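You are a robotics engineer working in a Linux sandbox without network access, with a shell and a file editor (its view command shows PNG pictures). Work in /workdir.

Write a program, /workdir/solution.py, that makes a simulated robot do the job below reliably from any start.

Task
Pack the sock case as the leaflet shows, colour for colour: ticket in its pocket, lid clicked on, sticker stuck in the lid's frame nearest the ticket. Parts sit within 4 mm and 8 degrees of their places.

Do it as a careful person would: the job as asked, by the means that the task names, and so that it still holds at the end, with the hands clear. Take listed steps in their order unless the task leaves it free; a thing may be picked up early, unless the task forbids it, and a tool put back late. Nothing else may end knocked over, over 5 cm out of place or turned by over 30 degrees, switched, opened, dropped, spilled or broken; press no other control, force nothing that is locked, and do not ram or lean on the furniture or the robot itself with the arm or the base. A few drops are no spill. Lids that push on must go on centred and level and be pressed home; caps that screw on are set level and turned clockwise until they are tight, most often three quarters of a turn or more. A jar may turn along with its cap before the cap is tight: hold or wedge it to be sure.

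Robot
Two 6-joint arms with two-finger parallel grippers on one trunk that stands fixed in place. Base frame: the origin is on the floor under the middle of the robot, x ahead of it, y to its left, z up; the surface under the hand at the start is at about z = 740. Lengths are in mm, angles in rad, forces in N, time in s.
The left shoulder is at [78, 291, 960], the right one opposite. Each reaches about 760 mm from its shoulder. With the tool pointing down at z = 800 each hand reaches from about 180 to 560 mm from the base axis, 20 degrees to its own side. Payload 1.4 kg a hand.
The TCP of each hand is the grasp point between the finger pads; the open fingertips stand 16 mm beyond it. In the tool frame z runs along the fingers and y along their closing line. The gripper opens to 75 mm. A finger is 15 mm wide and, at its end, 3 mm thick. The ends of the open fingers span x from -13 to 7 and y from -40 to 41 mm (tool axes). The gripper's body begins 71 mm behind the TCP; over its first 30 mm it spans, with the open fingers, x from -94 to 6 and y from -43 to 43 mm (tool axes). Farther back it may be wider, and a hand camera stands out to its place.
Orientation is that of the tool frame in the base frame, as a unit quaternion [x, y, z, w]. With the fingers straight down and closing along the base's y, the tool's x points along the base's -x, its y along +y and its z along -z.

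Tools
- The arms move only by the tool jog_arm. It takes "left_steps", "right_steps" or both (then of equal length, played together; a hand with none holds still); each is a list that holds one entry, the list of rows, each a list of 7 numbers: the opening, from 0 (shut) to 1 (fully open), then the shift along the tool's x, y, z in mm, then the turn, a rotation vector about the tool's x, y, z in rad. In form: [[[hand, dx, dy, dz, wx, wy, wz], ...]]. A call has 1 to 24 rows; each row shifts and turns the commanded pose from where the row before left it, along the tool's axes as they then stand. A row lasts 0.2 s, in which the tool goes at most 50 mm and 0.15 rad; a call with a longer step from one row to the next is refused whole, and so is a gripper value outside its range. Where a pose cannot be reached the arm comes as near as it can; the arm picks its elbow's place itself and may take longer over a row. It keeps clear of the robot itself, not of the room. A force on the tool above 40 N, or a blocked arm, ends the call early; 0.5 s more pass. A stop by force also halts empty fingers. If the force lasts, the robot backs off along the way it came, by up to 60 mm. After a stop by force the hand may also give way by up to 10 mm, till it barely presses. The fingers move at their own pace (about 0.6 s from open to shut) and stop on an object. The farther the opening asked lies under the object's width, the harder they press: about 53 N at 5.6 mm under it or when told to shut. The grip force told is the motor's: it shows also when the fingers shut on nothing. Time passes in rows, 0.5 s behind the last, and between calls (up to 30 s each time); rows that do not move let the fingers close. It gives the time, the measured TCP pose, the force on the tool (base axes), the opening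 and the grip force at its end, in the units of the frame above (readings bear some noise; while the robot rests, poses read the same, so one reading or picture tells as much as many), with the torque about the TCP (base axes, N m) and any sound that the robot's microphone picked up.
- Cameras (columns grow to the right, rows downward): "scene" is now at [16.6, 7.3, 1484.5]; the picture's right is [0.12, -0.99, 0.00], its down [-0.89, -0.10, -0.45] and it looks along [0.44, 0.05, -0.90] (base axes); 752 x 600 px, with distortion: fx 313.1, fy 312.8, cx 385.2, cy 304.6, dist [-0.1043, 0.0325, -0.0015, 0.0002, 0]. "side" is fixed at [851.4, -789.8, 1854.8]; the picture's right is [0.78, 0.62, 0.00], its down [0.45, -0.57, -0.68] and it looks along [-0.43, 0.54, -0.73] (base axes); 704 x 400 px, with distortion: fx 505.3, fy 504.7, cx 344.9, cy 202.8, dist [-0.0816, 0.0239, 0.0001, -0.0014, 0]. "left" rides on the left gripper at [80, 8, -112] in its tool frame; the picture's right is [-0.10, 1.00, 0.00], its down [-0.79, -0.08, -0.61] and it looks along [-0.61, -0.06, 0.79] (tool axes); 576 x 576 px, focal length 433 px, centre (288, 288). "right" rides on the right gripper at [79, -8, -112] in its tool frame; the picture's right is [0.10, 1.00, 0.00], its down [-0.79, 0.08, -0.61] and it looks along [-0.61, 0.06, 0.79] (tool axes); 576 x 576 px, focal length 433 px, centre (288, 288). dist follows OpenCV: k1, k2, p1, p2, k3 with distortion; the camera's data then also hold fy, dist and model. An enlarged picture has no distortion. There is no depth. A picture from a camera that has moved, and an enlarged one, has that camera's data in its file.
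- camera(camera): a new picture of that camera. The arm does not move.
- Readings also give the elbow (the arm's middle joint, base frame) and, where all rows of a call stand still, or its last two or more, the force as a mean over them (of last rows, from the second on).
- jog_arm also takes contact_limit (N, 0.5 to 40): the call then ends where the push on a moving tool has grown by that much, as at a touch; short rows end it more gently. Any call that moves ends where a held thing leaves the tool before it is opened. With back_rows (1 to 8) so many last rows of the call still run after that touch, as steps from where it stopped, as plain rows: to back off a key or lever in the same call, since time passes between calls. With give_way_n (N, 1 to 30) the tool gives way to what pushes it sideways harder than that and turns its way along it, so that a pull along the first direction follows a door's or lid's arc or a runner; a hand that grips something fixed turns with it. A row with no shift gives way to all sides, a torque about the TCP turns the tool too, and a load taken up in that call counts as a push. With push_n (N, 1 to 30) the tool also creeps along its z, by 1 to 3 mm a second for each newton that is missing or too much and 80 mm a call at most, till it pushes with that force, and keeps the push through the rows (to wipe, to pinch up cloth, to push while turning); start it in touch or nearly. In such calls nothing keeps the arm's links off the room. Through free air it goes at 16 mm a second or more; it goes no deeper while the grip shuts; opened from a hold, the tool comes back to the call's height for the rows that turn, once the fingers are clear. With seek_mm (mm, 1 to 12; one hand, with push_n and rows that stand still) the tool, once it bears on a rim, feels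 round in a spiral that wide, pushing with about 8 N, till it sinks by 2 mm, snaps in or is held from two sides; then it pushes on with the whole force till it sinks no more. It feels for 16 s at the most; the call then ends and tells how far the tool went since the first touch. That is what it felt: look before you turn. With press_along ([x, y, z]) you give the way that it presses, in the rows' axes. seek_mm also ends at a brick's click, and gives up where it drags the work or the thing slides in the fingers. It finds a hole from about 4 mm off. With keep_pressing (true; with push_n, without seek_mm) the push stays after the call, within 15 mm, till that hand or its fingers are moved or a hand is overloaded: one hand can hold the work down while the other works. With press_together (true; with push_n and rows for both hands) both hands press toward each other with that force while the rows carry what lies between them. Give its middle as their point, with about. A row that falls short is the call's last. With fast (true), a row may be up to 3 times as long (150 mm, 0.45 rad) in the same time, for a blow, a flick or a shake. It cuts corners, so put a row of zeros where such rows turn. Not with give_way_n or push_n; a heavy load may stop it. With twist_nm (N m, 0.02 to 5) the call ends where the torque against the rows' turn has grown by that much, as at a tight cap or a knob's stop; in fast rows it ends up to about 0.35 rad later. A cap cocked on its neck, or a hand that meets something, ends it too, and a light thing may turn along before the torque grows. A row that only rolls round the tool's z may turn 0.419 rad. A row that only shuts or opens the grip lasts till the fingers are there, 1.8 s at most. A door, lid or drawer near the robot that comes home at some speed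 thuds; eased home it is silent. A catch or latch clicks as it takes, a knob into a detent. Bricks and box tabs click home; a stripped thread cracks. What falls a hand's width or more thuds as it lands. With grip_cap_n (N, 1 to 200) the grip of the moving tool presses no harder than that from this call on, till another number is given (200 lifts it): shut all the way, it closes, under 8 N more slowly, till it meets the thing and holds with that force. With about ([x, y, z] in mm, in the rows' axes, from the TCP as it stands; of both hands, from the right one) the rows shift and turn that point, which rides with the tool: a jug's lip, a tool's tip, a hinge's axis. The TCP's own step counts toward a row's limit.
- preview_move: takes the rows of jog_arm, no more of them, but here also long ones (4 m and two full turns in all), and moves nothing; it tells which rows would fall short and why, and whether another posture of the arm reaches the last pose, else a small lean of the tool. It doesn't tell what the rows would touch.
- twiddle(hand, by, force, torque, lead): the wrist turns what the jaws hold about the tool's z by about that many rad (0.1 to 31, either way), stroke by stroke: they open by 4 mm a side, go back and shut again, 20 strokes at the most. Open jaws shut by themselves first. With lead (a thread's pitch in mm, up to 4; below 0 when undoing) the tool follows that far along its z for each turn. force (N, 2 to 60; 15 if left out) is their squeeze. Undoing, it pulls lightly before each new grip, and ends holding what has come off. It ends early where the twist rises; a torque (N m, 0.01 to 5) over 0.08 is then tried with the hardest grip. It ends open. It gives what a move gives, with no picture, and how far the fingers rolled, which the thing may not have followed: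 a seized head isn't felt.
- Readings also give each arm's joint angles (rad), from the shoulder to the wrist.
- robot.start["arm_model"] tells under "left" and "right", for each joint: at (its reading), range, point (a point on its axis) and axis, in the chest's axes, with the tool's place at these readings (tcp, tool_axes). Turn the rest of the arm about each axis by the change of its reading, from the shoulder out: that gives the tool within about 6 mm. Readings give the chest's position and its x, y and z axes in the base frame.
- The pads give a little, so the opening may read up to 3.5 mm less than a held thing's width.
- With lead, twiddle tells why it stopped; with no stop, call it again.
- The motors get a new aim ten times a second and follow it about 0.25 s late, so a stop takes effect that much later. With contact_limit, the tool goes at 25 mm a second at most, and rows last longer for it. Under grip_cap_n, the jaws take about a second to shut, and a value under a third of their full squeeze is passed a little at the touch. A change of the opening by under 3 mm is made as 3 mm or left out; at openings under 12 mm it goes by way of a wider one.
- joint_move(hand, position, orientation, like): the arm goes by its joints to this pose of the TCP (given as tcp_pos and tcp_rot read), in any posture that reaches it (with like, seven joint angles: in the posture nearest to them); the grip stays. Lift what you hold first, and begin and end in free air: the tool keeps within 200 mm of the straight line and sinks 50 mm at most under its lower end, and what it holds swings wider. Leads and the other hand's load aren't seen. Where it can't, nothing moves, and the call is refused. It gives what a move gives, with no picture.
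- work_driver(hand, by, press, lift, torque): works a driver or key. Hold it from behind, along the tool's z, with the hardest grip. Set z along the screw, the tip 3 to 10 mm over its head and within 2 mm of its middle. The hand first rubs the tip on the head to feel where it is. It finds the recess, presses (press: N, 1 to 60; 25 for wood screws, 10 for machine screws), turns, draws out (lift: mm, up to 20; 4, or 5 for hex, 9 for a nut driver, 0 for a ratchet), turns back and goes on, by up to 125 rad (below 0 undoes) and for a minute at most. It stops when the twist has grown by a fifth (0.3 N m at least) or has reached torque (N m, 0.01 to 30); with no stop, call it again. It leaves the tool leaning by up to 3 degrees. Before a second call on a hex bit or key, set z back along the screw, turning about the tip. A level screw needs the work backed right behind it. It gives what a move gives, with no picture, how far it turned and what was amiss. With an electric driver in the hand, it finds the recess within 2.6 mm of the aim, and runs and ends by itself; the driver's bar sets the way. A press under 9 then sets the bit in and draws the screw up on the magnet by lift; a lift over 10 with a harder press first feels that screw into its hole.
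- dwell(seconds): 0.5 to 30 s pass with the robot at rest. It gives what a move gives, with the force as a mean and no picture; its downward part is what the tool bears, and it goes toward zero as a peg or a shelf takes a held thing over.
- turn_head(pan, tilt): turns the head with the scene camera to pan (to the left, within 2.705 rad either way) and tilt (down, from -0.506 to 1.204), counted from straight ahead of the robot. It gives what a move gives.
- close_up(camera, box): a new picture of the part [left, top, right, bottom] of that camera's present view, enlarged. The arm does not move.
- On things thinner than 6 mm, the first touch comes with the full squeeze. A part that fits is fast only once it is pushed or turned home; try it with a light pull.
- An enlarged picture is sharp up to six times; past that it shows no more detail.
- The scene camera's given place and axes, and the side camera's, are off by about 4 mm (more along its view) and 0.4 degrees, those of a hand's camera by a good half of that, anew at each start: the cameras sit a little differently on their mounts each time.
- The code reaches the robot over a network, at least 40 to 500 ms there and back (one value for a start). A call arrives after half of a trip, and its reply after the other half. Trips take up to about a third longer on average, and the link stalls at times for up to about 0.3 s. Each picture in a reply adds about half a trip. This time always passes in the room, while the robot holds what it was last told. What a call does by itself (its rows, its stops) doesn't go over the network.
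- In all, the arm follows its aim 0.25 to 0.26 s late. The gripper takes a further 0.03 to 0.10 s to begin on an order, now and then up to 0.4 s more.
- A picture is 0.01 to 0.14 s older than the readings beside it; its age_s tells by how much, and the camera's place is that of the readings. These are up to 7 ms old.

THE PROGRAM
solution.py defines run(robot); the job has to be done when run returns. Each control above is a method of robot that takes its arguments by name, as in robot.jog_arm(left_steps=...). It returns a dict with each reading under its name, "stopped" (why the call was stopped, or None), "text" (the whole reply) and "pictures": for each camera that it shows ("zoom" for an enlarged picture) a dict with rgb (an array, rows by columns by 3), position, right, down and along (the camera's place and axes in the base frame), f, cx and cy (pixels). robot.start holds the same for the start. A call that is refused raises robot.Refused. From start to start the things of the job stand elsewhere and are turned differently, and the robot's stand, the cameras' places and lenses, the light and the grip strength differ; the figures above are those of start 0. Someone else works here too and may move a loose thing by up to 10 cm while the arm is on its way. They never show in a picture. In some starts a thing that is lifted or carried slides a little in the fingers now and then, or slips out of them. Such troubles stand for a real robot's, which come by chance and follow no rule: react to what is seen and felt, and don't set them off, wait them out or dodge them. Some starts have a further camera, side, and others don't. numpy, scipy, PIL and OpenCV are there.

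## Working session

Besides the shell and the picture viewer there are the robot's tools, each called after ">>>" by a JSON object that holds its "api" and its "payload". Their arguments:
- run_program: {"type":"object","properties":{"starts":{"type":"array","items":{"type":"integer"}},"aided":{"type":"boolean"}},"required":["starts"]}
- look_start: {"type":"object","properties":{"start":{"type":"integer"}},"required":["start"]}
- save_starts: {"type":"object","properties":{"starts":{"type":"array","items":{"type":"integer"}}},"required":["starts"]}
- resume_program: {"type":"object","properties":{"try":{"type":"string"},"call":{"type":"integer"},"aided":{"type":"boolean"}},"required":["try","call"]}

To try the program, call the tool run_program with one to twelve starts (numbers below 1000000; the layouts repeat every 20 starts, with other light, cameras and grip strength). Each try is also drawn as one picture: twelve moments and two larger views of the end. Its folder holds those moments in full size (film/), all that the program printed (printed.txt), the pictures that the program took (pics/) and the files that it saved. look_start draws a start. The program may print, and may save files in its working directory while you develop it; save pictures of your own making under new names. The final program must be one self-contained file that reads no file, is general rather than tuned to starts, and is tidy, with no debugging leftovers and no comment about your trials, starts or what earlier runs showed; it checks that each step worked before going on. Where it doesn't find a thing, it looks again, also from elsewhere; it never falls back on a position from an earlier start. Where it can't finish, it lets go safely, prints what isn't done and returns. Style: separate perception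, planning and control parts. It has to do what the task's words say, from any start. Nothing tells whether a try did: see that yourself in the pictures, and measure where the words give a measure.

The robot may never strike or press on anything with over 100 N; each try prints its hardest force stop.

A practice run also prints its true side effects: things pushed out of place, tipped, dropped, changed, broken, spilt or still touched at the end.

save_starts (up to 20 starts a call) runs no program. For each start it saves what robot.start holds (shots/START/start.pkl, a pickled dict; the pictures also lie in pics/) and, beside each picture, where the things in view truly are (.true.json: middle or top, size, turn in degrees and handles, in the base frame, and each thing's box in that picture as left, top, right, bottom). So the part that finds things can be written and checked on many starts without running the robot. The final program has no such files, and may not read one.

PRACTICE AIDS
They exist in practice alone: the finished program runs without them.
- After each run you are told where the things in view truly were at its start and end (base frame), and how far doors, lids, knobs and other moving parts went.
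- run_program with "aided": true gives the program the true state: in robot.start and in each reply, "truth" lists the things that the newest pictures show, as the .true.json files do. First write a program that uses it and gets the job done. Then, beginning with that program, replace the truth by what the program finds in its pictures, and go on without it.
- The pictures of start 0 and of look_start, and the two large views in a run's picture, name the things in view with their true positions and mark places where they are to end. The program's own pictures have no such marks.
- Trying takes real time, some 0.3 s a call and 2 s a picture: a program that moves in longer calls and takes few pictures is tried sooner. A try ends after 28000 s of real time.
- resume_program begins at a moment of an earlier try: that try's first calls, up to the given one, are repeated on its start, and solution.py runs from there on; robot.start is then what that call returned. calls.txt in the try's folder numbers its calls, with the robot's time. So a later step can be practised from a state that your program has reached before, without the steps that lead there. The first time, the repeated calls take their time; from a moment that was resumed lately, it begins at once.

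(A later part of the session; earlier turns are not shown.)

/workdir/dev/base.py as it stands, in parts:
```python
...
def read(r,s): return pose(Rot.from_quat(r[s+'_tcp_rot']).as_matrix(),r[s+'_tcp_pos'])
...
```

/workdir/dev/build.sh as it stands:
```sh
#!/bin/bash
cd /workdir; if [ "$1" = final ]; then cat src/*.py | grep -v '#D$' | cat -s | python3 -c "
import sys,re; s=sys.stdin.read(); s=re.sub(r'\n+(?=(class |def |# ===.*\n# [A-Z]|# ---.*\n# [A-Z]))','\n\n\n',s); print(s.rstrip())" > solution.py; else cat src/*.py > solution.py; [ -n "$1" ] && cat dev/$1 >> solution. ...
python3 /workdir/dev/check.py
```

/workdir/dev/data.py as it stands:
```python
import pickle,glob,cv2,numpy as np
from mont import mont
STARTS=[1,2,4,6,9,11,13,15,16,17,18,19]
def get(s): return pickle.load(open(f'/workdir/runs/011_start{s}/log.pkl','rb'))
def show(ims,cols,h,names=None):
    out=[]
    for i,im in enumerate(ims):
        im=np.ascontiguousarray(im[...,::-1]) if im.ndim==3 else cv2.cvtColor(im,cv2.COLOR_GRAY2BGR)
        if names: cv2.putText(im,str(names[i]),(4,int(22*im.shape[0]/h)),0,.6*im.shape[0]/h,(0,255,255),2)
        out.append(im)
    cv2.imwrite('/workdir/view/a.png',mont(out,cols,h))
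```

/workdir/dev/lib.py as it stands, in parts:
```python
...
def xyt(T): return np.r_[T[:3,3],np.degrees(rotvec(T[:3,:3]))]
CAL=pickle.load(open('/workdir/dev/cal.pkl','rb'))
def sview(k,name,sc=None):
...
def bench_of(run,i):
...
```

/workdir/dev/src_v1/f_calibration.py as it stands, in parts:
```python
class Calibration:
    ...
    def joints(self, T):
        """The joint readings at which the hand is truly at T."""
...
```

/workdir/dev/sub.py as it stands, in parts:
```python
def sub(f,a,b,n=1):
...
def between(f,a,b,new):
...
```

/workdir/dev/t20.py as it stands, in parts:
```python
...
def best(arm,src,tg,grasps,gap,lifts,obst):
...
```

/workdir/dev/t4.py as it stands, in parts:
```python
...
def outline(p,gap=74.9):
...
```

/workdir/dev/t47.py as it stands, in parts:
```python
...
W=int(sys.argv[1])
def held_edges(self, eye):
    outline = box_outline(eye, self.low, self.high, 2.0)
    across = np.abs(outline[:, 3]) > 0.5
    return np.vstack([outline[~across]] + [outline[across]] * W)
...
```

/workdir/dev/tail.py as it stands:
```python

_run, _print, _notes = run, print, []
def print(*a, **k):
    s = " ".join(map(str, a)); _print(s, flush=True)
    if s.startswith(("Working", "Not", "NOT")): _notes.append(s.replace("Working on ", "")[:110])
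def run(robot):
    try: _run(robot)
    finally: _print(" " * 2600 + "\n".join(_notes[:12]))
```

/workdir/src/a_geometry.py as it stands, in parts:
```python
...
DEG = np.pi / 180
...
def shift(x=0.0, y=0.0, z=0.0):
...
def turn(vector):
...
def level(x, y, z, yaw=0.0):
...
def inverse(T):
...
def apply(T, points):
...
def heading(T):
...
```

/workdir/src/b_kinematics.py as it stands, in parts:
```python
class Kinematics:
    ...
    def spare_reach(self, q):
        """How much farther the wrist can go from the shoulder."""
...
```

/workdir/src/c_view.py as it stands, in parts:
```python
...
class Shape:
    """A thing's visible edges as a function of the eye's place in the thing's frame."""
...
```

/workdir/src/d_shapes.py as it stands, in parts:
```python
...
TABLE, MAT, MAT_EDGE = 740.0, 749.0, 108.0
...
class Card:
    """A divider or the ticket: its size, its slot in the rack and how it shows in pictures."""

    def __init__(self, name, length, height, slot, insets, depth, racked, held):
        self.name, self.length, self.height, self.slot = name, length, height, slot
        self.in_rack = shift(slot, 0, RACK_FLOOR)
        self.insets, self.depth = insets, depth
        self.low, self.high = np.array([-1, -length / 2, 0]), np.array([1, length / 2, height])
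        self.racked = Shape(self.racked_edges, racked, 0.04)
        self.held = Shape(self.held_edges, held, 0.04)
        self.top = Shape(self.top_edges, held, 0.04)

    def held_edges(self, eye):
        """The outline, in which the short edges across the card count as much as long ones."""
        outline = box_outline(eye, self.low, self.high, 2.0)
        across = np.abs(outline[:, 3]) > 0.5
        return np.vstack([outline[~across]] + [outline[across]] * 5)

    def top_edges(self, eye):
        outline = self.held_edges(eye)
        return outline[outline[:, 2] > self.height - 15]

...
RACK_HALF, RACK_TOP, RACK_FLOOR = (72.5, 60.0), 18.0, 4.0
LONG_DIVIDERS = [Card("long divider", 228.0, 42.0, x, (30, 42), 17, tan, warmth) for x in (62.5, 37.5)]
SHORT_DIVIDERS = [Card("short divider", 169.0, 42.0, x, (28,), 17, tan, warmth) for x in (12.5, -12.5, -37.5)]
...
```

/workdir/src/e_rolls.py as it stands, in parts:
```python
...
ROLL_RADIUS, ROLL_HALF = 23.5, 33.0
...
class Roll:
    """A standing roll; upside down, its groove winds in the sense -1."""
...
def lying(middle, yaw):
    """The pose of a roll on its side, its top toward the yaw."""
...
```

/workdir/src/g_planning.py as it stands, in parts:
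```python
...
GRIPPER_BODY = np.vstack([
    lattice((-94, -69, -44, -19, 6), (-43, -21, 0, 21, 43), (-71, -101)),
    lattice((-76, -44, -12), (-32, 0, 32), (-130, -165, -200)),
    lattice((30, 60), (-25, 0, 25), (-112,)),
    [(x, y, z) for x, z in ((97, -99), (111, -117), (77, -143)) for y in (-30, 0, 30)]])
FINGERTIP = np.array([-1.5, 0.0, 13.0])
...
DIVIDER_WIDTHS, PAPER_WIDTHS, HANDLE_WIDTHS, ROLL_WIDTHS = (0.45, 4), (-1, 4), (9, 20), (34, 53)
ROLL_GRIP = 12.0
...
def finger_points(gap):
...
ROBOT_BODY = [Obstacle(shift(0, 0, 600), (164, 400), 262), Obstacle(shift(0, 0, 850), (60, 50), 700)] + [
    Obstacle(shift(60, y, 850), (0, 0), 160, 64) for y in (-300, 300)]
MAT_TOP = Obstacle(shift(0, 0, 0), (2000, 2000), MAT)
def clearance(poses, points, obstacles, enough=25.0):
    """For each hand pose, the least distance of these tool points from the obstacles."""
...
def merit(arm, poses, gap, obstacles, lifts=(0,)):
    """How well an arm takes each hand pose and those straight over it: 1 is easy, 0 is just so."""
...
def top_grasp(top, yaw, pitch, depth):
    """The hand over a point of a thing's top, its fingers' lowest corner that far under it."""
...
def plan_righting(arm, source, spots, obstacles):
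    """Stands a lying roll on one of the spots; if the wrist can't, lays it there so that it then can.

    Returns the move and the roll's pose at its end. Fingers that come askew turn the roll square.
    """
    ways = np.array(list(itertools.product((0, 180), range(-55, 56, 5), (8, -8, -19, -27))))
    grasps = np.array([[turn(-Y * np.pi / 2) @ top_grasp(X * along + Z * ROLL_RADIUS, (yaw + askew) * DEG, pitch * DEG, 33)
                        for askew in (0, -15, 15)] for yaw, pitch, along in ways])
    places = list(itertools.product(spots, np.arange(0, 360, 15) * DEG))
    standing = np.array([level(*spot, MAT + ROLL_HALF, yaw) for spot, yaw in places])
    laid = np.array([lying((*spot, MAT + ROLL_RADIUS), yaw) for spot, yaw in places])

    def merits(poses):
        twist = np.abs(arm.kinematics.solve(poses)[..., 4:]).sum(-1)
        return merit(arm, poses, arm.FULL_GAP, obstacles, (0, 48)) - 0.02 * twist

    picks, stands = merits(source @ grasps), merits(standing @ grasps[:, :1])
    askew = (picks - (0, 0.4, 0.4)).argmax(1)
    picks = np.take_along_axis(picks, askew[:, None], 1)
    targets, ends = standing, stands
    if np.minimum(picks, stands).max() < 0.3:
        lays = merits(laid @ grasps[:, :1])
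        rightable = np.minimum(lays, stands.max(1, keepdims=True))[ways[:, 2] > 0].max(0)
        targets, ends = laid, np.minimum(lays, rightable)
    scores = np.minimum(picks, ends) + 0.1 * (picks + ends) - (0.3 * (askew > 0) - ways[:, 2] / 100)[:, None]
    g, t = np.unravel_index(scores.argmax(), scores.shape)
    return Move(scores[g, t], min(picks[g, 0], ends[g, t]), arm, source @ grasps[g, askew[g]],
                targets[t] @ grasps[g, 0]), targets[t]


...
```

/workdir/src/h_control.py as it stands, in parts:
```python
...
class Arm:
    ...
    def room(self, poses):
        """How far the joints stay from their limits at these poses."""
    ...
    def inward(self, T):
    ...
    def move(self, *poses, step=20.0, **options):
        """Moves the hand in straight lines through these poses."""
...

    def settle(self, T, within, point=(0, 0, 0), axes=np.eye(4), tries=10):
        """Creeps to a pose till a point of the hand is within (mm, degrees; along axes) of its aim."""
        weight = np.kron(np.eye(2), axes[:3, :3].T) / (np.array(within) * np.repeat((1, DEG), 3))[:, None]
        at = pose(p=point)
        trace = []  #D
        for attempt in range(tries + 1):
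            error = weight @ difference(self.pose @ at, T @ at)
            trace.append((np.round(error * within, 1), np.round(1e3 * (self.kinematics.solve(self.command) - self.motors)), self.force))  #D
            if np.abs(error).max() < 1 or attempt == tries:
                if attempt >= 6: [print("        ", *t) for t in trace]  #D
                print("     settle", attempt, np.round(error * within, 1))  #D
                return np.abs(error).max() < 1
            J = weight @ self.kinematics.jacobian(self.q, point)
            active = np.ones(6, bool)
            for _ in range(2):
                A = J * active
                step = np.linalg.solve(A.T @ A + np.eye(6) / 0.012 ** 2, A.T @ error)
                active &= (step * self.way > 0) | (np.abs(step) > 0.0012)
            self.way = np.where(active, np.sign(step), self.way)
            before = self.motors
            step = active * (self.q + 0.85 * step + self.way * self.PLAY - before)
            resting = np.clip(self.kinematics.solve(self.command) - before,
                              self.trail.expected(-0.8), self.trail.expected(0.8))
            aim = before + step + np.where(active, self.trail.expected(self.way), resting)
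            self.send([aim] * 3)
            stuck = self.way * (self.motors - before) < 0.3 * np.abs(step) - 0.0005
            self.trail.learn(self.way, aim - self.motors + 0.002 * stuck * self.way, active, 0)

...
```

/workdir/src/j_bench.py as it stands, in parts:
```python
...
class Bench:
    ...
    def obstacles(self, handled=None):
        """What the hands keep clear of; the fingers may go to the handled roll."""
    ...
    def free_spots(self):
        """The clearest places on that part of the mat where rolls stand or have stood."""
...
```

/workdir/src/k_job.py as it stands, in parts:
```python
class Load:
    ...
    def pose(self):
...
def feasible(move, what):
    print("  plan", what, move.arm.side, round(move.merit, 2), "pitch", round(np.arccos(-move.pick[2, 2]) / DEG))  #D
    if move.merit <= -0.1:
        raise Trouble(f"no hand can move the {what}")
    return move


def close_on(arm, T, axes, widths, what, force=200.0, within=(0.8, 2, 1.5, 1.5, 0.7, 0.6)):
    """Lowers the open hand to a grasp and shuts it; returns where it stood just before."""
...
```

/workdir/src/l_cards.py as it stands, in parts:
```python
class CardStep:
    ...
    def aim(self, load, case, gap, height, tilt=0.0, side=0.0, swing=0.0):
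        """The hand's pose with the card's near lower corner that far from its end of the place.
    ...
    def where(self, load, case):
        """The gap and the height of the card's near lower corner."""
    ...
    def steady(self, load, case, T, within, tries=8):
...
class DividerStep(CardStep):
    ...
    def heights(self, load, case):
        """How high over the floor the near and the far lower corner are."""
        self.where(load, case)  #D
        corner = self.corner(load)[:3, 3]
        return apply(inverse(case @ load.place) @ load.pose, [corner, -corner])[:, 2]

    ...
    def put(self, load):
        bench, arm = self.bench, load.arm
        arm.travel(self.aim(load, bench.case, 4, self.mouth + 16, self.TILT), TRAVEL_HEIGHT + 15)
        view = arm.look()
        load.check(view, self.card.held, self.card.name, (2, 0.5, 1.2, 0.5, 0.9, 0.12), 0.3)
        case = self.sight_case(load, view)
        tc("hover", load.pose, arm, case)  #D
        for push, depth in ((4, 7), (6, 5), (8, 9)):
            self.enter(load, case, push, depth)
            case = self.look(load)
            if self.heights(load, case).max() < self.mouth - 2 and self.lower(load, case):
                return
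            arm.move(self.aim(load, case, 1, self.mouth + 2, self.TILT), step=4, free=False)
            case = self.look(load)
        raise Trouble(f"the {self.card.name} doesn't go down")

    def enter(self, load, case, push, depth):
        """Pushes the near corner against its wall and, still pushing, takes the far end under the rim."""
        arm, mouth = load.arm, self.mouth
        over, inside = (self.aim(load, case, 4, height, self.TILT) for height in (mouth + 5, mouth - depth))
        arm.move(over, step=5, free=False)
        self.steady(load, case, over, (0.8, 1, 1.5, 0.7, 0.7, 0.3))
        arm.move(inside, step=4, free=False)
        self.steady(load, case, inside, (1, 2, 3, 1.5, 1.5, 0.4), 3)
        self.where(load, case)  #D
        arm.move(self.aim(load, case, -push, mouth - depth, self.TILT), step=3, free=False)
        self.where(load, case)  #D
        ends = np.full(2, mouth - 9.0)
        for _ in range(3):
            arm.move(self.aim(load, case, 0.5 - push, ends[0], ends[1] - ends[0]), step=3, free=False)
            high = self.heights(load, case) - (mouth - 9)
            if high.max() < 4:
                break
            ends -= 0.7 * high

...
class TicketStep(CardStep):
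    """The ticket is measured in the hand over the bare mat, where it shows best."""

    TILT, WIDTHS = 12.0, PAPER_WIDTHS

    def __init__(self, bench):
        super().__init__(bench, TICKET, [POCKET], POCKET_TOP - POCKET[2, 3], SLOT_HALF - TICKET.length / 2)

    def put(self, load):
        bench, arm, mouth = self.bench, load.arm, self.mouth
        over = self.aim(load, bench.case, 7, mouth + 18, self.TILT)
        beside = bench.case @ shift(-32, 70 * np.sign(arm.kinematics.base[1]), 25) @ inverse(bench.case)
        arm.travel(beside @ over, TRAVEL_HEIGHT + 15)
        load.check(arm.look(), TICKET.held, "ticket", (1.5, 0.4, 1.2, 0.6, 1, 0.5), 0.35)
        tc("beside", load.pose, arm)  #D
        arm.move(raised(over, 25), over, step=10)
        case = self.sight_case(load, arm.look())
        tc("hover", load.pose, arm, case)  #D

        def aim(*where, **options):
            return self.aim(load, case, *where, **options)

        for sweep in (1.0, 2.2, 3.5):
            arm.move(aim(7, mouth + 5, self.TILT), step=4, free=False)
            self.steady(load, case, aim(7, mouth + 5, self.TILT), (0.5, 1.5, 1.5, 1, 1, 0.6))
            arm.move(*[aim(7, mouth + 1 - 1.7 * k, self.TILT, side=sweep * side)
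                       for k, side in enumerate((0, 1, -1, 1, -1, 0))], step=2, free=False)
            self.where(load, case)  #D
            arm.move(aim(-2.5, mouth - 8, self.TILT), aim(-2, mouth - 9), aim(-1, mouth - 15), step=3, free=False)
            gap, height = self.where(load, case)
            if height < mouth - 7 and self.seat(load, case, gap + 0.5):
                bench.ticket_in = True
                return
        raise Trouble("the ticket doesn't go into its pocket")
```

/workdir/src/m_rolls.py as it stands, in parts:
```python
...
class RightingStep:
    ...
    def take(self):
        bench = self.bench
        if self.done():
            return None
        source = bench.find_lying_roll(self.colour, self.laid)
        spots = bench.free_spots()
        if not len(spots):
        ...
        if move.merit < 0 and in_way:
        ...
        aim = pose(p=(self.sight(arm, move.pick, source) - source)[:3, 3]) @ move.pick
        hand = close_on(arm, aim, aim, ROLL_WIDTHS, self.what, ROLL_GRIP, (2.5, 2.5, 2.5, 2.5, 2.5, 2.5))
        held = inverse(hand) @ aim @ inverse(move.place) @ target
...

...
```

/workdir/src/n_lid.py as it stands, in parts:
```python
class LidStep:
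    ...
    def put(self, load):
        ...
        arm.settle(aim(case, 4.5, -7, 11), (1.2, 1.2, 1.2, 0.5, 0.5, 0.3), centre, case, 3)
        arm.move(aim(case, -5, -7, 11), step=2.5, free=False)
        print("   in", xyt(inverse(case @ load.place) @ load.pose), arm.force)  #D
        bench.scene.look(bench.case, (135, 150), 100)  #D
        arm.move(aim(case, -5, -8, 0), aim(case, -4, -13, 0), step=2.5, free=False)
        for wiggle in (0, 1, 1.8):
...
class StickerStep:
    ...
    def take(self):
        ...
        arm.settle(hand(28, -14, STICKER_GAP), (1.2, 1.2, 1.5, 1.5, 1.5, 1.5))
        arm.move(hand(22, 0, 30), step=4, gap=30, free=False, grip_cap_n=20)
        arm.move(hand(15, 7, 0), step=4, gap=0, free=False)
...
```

View /workdir/view/a.png

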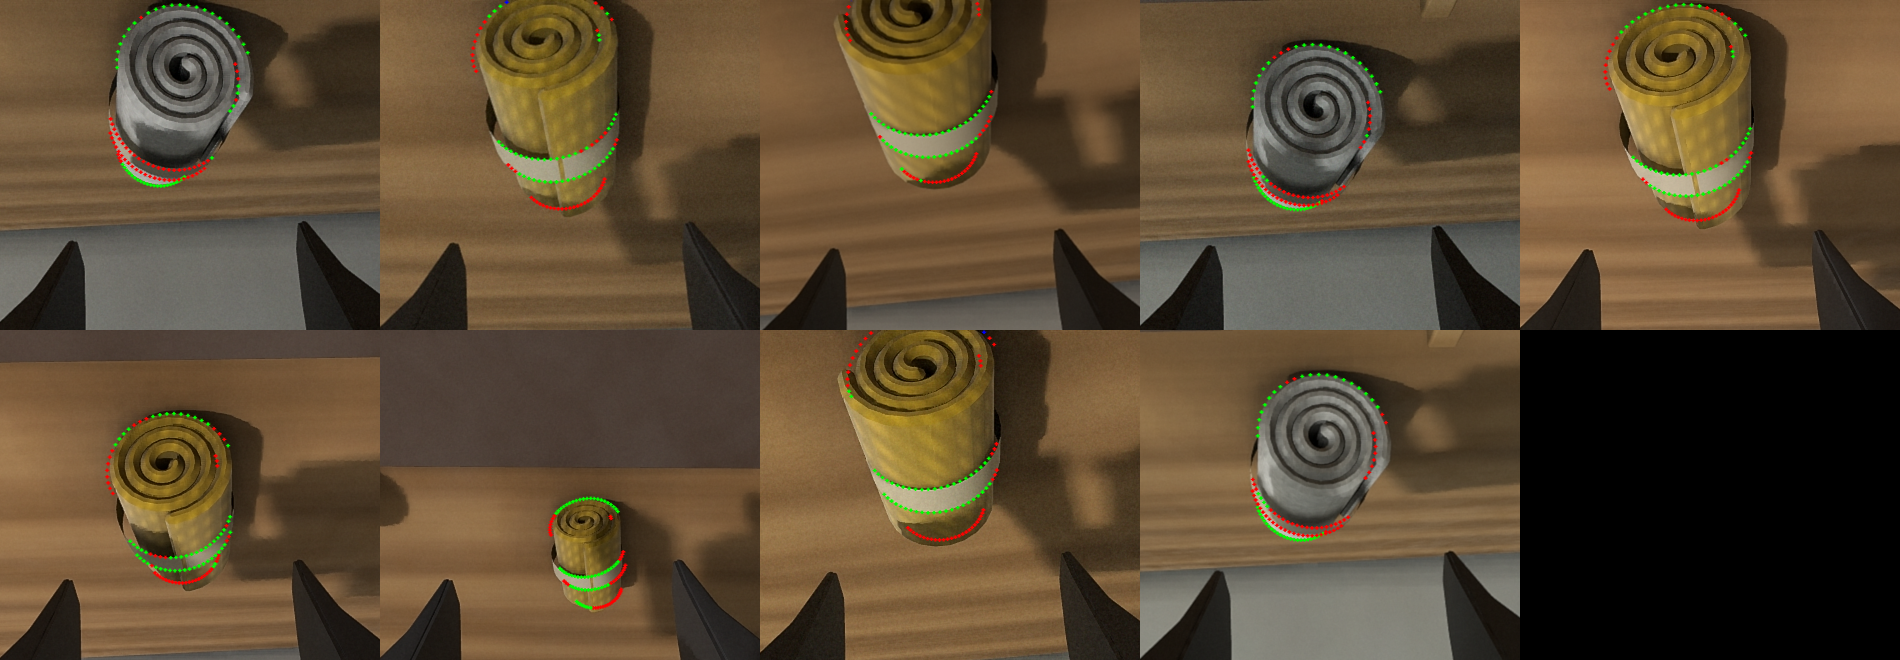

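```bash
cd /workdir && cat dev/sub.py && cat > /tmp/e.py <<'E'
import sys; sys.path.insert(0,'/workdir/dev')
from sub import *
sub('k_','round(np.arccos(-move.pick[2, 2]) / DEG))','round(np.arccos(np.clip(-move.pick[2, 2], -1, 1)) / DEG))')
# cards
sub('d_','''    """A divider or the ticket: its size, its slot in the rack and how it shows in pictures."""

    def __init__(self, name, length, height, slot, insets, depth, racked, held):''','''    """A divider or the ticket: its size, its slot in the rack and how it shows in pictures.

    tip is how much the card's tip counts in the hand's view; one before the white floor shows best.
    """

    def __init__(self, name, length, height, slot, insets, depth, racked, held, tip=5):''')
sub('d_','self.held = Shape(self.held_edges, held, 0.04)','self.held = Shape(lambda eye: self.outline(eye, tip), held, 0.04)')
sub('d_','''    def held_edges(self, eye):
        """The outline, in which the short edges across the card count as much as long ones."""''','''    def outline(self, eye, weight):
        """The outline, in which the short edges across the card count that many times."""''')
sub('d_','[outline[across]] * 5)','[outline[across]] * weight)')
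sub('d_','outline = self.held_edges(eye)','outline = self.outline(eye, 5)')
sub('d_','(30, 42), 17, tan, warmth) for','(30, 42), 17, tan, warmth, 12) for')
sub('l_','''        for push, depth in ((4, 7), (6, 5), (8, 9)):
            self.enter(load, case, push, depth)''','''        for gap, push, depth in ((4.5, 4, 7), (8, 6, 5), (11, 8, 9)):
            self.enter(load, case, gap, push, depth)''')
sub('l_','def enter(self, load, case, push, depth):','def enter(self, load, case, gap, push, depth):')
sub('l_','over, inside = (self.aim(load, case, 4, height, self.TILT)','over, inside = (self.aim(load, case, gap, height, self.TILT)')
# ticket
between('l_','        for sweep in (1.0, 2.2, 3.5):','            self.where(load, case)  #D\n            arm.move(aim(-2.5','''        for middle in (-1.0, -2.2, 0.2, -3.2):
            above = aim(7, mouth + 5, self.TILT, side=middle)
            arm.move(above, step=4, free=False)
            self.steady(load, case, above, (0.5, 1.5, 1.5, 1, 1, 0.6))
            arm.move(*[aim(7, mouth + 1 - 1.7 * k, self.TILT, side=middle + side)
                       for k, side in enumerate((0, 0, -1, 1, -1, 0.5))], step=2, free=False)
''')
sub('l_','''    """The ticket is measured in the hand over the bare mat, where it shows best."""''','''    """The ticket is measured in the hand over the bare mat, where it shows best.

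    It is aimed at the front of its slot, since a hand that comes down strays outward.
    """''')
# lid
sub('n_','''        arm.move(aim(case, -5, -7, 11), step=2.5, free=False)''','''        arm.move(aim(case, -5, -11, 11), aim(case, -5, -15, 11), step=2.5, free=False)''')
sub('n_','''arm.move(aim(case, -5, -8, 0), aim(case, -4, -13, 0), step=2.5, free=False)''','''arm.move(aim(case, -4, -15, 0), step=2, free=False)''')
# sticker
sub('n_','''        arm.move(hand(22, 0, 30), step=4, gap=30,''','''        arm.move(hand(27, -4, 42), hand(22, 2, 30), step=4, gap=30,''')
# far roll
sub('g_','ways = np.array(list(itertools.product((0, 180), range(-55, 56, 5), (8, -8, -19, -27))))','ways = np.array(list(itertools.product((0, 180), np.r_[-55:50:5, 50:54], (8, -8, -19))))')
sub('h_','''    def settle(self, T, within''','''    def farthest(self, T, beyond):
        """The pose that lies as far out as the arm reaches, but at most that far beyond T."""
        poses = np.array([pose(p=self.inward(T) * nearer) @ T for nearer in range(-beyond, 12)])
        fits = self.kinematics.spare_reach(self.calibration.joints(poses)) > 1
        return poses[fits.argmax()] if fits.any() else T

    def settle(self, T, within''')
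sub('m_','''        hand = close_on(arm, aim, aim, ROLL_WIDTHS, self.what, ROLL_GRIP, (2.5, 2.5, 2.5, 2.5, 2.5, 2.5))''','''        deep = arm.farthest(aim, 12 if move.merit < 0.3 else 0)
        print("   deeper", (deep - aim)[:3, 3])  #D
        hand = close_on(arm, deep, deep, ROLL_WIDTHS, self.what, ROLL_GRIP, (2.5, 2.5, 2.5, 2.5, 2.5, 2.5))''')
E
python3 /tmp/e.py && sed -n '/^class TicketStep/,$p' src/l_cards.py && cat > dev/t49.py <<'E'
from lib import *
for run,k,p,yaw in (('039_start98',9,(727.9,533.8,763.5),-7.5),('036_start78',9,(720.9,522.9,763.5),-7.5)):
    b=bench_of(run,k); arm=b.left
    b.loose=[Roll('x',shift(x,y,782),1) for x,y in ((350,250),(497,475),(349,462),(516,357),(421,522),(516,275),(432,273))]
    src=lying(p,yaw*DEG)
    spots=b.free_spots(); t=time.time()
    m,target=plan_righting(arm,src,spots,b.obstacles())
    tip=apply(inverse(src)@m.pick,FINGERTIP)
    print(run,round(m.merit,2),'pitch',np.arccos(-m.pick[2,2])/DEG,'tip',tip,'yaw',heading(m.pick)/DEG,'deeper',(arm.farthest(m.pick,12)-m.pick)[:3,3],xyt(target),time.time()-t)
E
cd dev && python3 t49.py
```

```text
def sub(f,a,b,n=1):
    f='/workdir/src/'+[x for x in __import__('os').listdir('/workdir/src') if x.startswith(f)][0]
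    s=open(f).read(); assert s.count(a)>=1,(f,a); open(f,'w').write(s.replace(a,b) if n==0 else s.replace(a,b,n))
def between(f,a,b,new):
    f='/workdir/src/'+[x for x in __import__('os').listdir('/workdir/src') if x.startswith(f)][0]
    s=open(f).read(); i=s.index(a); j=len(s) if b is None else s.index(b,i); open(f,'w').write(s[:i]+new+s[j:])
class TicketStep(CardStep):
    """The ticket is measured in the hand over the bare mat, where it shows best.

    It is aimed at the front of its slot, since a hand that comes down strays outward.
    """

    TILT, WIDTHS = 12.0, PAPER_WIDTHS

    def __init__(self, bench):
        super().__init__(bench, TICKET, [POCKET], POCKET_TOP - POCKET[2, 3], SLOT_HALF - TICKET.length / 2)

    def put(self, load):
        bench, arm, mouth = self.bench, load.arm, self.mouth
        over = self.aim(load, bench.case, 7, mouth + 18, self.TILT)
        beside = bench.case @ shift(-32, 70 * np.sign(arm.kinematics.base[1]), 25) @ inverse(bench.case)
        arm.travel(beside @ over, TRAVEL_HEIGHT + 15)
        load.check(arm.look(), TICKET.held, "ticket", (1.5, 0.4, 1.2, 0.6, 1, 0.5), 0.35)
        tc("beside", load.pose, arm)  #D
        arm.move(raised(over, 25), over, step=10)
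        case = self.sight_case(load, arm.look())
        tc("hover", load.pose, arm, case)  #D

        def aim(*where, **options):
            return self.aim(load, case, *where, **options)

        for middle in (-1.0, -2.2, 0.2, -3.2):
            above = aim(7, mouth + 5, self.TILT, side=middle)
            arm.move(above, step=4, free=False)
            self.steady(load, case, above, (0.5, 1.5, 1.5, 1, 1, 0.6))
            arm.move(*[aim(7, mouth + 1 - 1.7 * k, self.TILT, side=middle + side)
                       for k, side in enumerate((0, 0, -1, 1, -1, 0.5))], step=2, free=False)
            self.where(load, case)  #D
            arm.move(aim(-2.5, mouth - 8, self.TILT), aim(-2, mouth - 9), aim(-1, mouth - 15), step=3, free=False)
            gap, height = self.where(load, case)
            if height < mouth - 7 and self.seat(load, case, gap + 0.5):
                bench.ticket_in = True
                return
        raise Trouble("the ticket doesn't go into its pocket")


039_start98 0.01 pitch 50.000000000000014 tip [  1.98  -0.   -19.  ] yaw -172.5 deeper [2.82 1.04 0.  ] [364.62 356.58 772.5  -46.72  80.93  46.72] 2.350419759750366
036_start78 -0.23 pitch 53.0 tip [  1.86   0.   -19.  ] yaw 172.5 deeper [1.88 0.68 0.  ] [366.47 353.08 772.5  -46.72  80.93  46.72] 2.28275990486145
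```

```bash
cd /workdir/dev && grep -B3 -m1 "plan lying" ../runs/039_start98/printed.txt | head -1; grep -B3 -m1 "plan lying" ../runs/036_start78/printed.txt | head -1; cat > t49.py <<'E'
from lib import *
for run,k,p,yaw in (('039_start98',9,(727.9,533.8,763.5),-7.5),('036_start78',9,(720.9,522.9,763.5),-7.5)):
    b=bench_of(run,k); arm=b.left
    L=open(f'/workdir/runs/{run}/printed.txt').read().split('plan lying')[0].split('  rolls ')[-1].split('\n')[0]
    b.loose=[Roll('x',shift(x,y,782),1) for _,x,y in eval(L)]
    b.vacated.append(np.array([610,470]))
    src=lying(p,yaw*DEG); obs=b.obstacles()
    spots=b.free_spots(); t=time.time()
    m,target=plan_righting(arm,src,spots,obs)
    tip=apply(inverse(src)@m.pick,FINGERTIP)
    print(run,round(m.merit,2),'pitch',np.arccos(-m.pick[2,2])/DEG,'tip',tip,'yaw',heading(m.pick)/DEG,'deeper',(arm.farthest(m.pick,12)-m.pick)[:3,3],xyt(target),time.time()-t)
    for pitch in (45,50,51,52,53):
      for askew in (0,15,25):
        G=src@turn(-Y*np.pi/2)@top_grasp(X*-19+Z*ROLL_RADIUS,askew*DEG,pitch*DEG,33)
        q=arm.calibration.joints(G)
        print(pitch,askew,merit(arm,G[None],75,obs,(0,48)),'spare',arm.kinematics.spare_reach(q).round(1),'room',arm.kinematics.room(q).round(2),'mat',clearance(G[None],GRIPPER_BODY,[MAT_TOP]),'obs',clearance(G[None],GRIPPER_BODY,obs),'twist',np.abs(q[4:]).sum().round(2))
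E
python3 t49.py
```

```text
  rolls [('yel', 350, 250), ('red', 497, 475), ('red', 516, 357), ('yel', 349, 462), ('bla', 432, 273), ('blu', 516, 275), ('blu', 421, 522), ('bla', 612, 275)]
  rolls [('yel', 344, 232), ('bla', 426, 262), ('red', 491, 463), ('blu', 510, 264), ('blu', 414, 510), ('yel', 343, 450), ('red', 510, 346), ('bla', 606, 264)]
039_start98 0.01 pitch 50.000000000000014 tip [  1.98  -0.   -19.  ] yaw -172.5 deeper [2.82 1.04 0.  ] [364.62 356.58 772.5  -46.72  80.93  46.72] 1.9898662567138672
45 0 [-2.11] spare -4.7 room -0.28 mat [21.83] obs [25.] twist 0.75
45 15 [-2.11] spare -4.7 room -0.28 mat [21.83] obs [23.37] twist 0.32
45 25 [-2.11] spare -4.7 room -0.28 mat [21.83] obs [25.] twist 0.04
50 0 [-2.11] spare -4.7 room -0.28 mat [9.06] obs [25.] twist 0.77
50 15 [0.06] spare 4.6 room 0.11 mat [9.06] obs [22.95] twist 0.33
50 25 [0.21] spare 8.0 room 0.17 mat [9.06] obs [25.] twist 0.05
51 0 [-2.11] spare -4.7 room -0.28 mat [6.5] obs [25.] twist 0.77
51 15 [0.21] spare 7.8 room 0.17 mat [6.5] obs [23.02] twist 0.33
51 25 [0.23] spare 11.3 room 0.23 mat [6.5] obs [25.] twist 0.05
52 0 [-2.11] spare -4.7 room -0.28 mat [3.93] obs [25.] twist 0.78
52 15 [0.06] spare 11.0 room 0.22 mat [3.93] obs [23.15] twist 0.33
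52 25 [0.06] spare 14.6 room 0.28 mat [3.93] obs [25.] twist 0.05
53 0 [-1.61] spare -0.9 room -0.03 mat [1.02] obs [25.] twist 0.78
53 15 [-0.13] spare 14.1 room 0.27 mat [1.02] obs [23.02] twist 0.33
53 25 [-0.13] spare 17.8 room 0.32 mat [1.02] obs [25.] twist 0.05
036_start78 0.14 pitch 51.00000000000001 tip [  1.94   0.   -19.  ] yaw -172.5 deeper [9.42 3.34 0.  ] [358.47 344.   772.5  -23.51  87.75  23.51] 1.7001469135284424
45 0 [-2.11] spare 135.6 room -1.78 mat [21.83] obs [25.] twist 0.76
45 15 [-2.11] spare 2.0 room -0.59 mat [21.83] obs [22.63] twist 0.32
45 25 [-1.48] spare -4.6 room -0.23 mat [21.83] obs [25.] twist 0.04
50 0 [-2.07] spare -4.6 room -0.23 mat [9.06] obs [25.] twist 0.77
50 15 [0.22] spare 8.4 room 0.18 mat [9.06] obs [22.2] twist 0.33
50 25 [0.36] spare 11.8 room 0.24 mat [9.06] obs [24.82] twist 0.04
51 0 [-0.88] spare -2.5 room -0.08 mat [6.5] obs [25.] twist 0.78
51 15 [0.23] spare 11.6 room 0.23 mat [6.5] obs [22.27] twist 0.33
51 25 [0.23] spare 15.1 room 0.29 mat [6.5] obs [24.89] twist 0.04
52 0 [-0.36] spare 0.3 room 0.01 mat [3.93] obs [25.] twist 0.78
52 15 [0.06] spare 14.8 room 0.28 mat [3.93] obs [22.4] twist 0.33
52 25 [0.06] spare 18.4 room 0.33 mat [3.93] obs [25.] twist 0.04
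53 0 [-0.13] spare 3.1 room 0.08 mat [1.02] obs [25.] twist 0.78
53 15 [-0.13] spare 18.0 room 0.33 mat [1.02] obs [22.27] twist 0.33
53 25 [-0.13] spare 21.6 room 0.37 mat [1.02] obs [24.89] twist 0.04
```

```bash
cd /workdir/dev && cat > t50.py <<'E'
from lib import *
run,k,p,yaw=('039_start98',9,(727.9,533.8,763.5),-7.5)
b=bench_of(run,k); arm=b.left
L=open(f'/workdir/runs/{run}/printed.txt').read().split('plan lying')[0].split('  rolls ')[-1].split('\n')[0]
b.loose=[Roll('x',shift(x,y,782),1) for _,x,y in eval(L)]
b.vacated.append(np.array([610,470])); print(b.vacated)
obs=b.obstacles(); spots=b.free_spots(); print(spots)
places = list(itertools.product(spots, np.arange(0, 360, 15) * DEG))
laid = np.array([lying((*spot, MAT + ROLL_RADIUS), yaw) for spot, yaw in places])
standing = np.array([level(*spot, MAT + ROLL_HALF, yaw) for spot, yaw in places])
for pitch in (50,51,52):
    g=turn(-Y*np.pi/2)@top_grasp(X*-19+Z*ROLL_RADIUS,0,pitch*DEG,33)
    for name,P in (('lay',laid@g),('stand',standing@g)):
      m=merit(arm,P,75,obs,(0,48))
      for i in np.argsort(-m)[:4]:
        G=P[i]; q=arm.calibration.joints(G)
        print(pitch,name,places[i][0],round(places[i][1]/DEG),m[i].round(2),'room',arm.kinematics.room(q).round(2),q,'obs',clearance(G[None],GRIPPER_BODY,obs),clearance(G[None],finger_points(75),obs),'body',clearance(G[None],GRIPPER_BODY,ROBOT_BODY))
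E
python3 t50.py
```

```text
[array([417.74, 380.88]), array([632.72, 437.84]), array([348.62, 244.58]), array([610, 470])]
[[604.62 428.58]
 [412.62 380.58]
 [364.62 356.58]
 [620.62 380.58]
 [444.62 412.58]
 [580.62 468.58]
 [444.62 348.58]
 [556.62 420.58]]
50 lay [412.62 380.58] 15 1.0 room 0.29 [ 0.18  0.34  2.76 -0.83 -0.05 -0.08] obs [25.] [13.45] body [25.]
50 lay [444.62 348.58] 345 1.0 room 0.47 [ 0.29  0.4   2.58 -0.63  0.42  0.34] obs [25.] [11.52] body [25.]
50 lay [412.62 380.58] 30 0.95 room 0.34 [ 0.04  0.35  2.71 -0.73 -0.34 -0.35] obs [25.] [8.57] body [25.]
50 lay [444.62 412.58] 30 0.91 room 0.48 [ 0.15  0.42  2.57 -0.69 -0.26 -0.28] obs [25.] [8.16] body [25.]
50 stand [620.62 380.58] 45 -3.04 room -0.62 [-0.07  2.49 -0.11 -1.87 -0.5   0.67] obs [2.27] [3.39] body [25.]
50 stand [620.62 380.58] 330 -3.08 room -0.51 [ 0.32  2.32  0.23 -2.05  0.52 -0.76] obs [7.91] [12.3] body [25.]
50 stand [604.62 428.58] 330 -3.28 room -0.57 [ 0.43  2.31  0.23 -2.1   0.57 -0.87] obs [-9.11] [25.] body [25.]
50 stand [604.62 428.58] 60 -3.4 room -0.63 [-0.01  2.47 -0.12 -1.96 -0.59  0.89] obs [-6.8] [10.52] body [25.]
51 lay [412.62 380.58] 15 0.83 room 0.28 [ 0.18  0.36  2.78 -0.88 -0.05 -0.08] obs [25.] [13.24] body [25.]
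51 lay [412.62 380.58] 30 0.83 room 0.33 [ 0.04  0.36  2.73 -0.77 -0.35 -0.35] obs [25.] [7.67] body [25.]
51 lay [444.62 412.58] 30 0.83 room 0.47 [ 0.15  0.43  2.59 -0.73 -0.27 -0.27] obs [25.] [8.47] body [25.]
51 lay [444.62 348.58] 345 0.83 room 0.46 [ 0.29  0.41  2.6  -0.67  0.43  0.34] obs [25.] [10.67] body [25.]
51 stand [620.62 380.58] 45 -3.1 room -0.61 [-0.06  2.48 -0.1  -1.89 -0.49  0.68] obs [2.33] [3.57] body [25.]
51 stand [620.62 380.58] 330 -3.14 room -0.53 [ 0.32  2.32  0.23 -2.06  0.51 -0.76] obs [7.97] [12.35] body [25.]
51 stand [604.62 428.58] 330 -3.33 room -0.58 [ 0.43  2.32  0.23 -2.11  0.56 -0.87] obs [-6.93] [25.] body [25.]
51 stand [580.62 468.58] 60 -3.37 room -0.55 [ 0.08  2.37  0.15 -2.09 -0.54  0.8 ] obs [-6.93] [14.44] body [25.]
52 lay [412.62 380.58] 15 0.66 room 0.26 [ 0.18  0.37  2.79 -0.92 -0.05 -0.08] obs [25.] [13.15] body [25.]
52 lay [412.62 380.58] 30 0.66 room 0.31 [ 0.03  0.37  2.74 -0.81 -0.36 -0.35] obs [25.] [6.91] body [25.]
52 lay [444.62 412.58] 30 0.66 room 0.45 [ 0.15  0.44  2.6  -0.77 -0.28 -0.27] obs [25.] [8.79] body [25.]
52 lay [444.62 348.58] 345 0.66 room 0.44 [ 0.3   0.42  2.61 -0.71  0.44  0.34] obs [25.] [9.93] body [25.]
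52 stand [620.62 380.58] 45 -3.16 room -0.6 [-0.06  2.48 -0.09 -1.91 -0.47  0.68] obs [2.43] [4.12] body [25.]
52 stand [620.62 380.58] 330 -3.19 room -0.54 [ 0.32  2.32  0.23 -2.08  0.49 -0.77] obs [8.08] [12.51] body [25.]
52 stand [604.62 428.58] 330 -3.39 room -0.59 [ 0.43  2.32  0.23 -2.13  0.54 -0.88] obs [-4.76] [25.] body [25.]
52 stand [580.62 468.58] 60 -3.42 room -0.58 [ 0.08  2.36  0.19 -2.12 -0.52  0.8 ] obs [-4.76] [14.43] body [25.]
```

```bash
cd /workdir && dev/build.sh && du -sh runs && df -h /workdir | tail -1
```

```text
26G	runs
/dev/vda        252G   28G   54G  34% /
```

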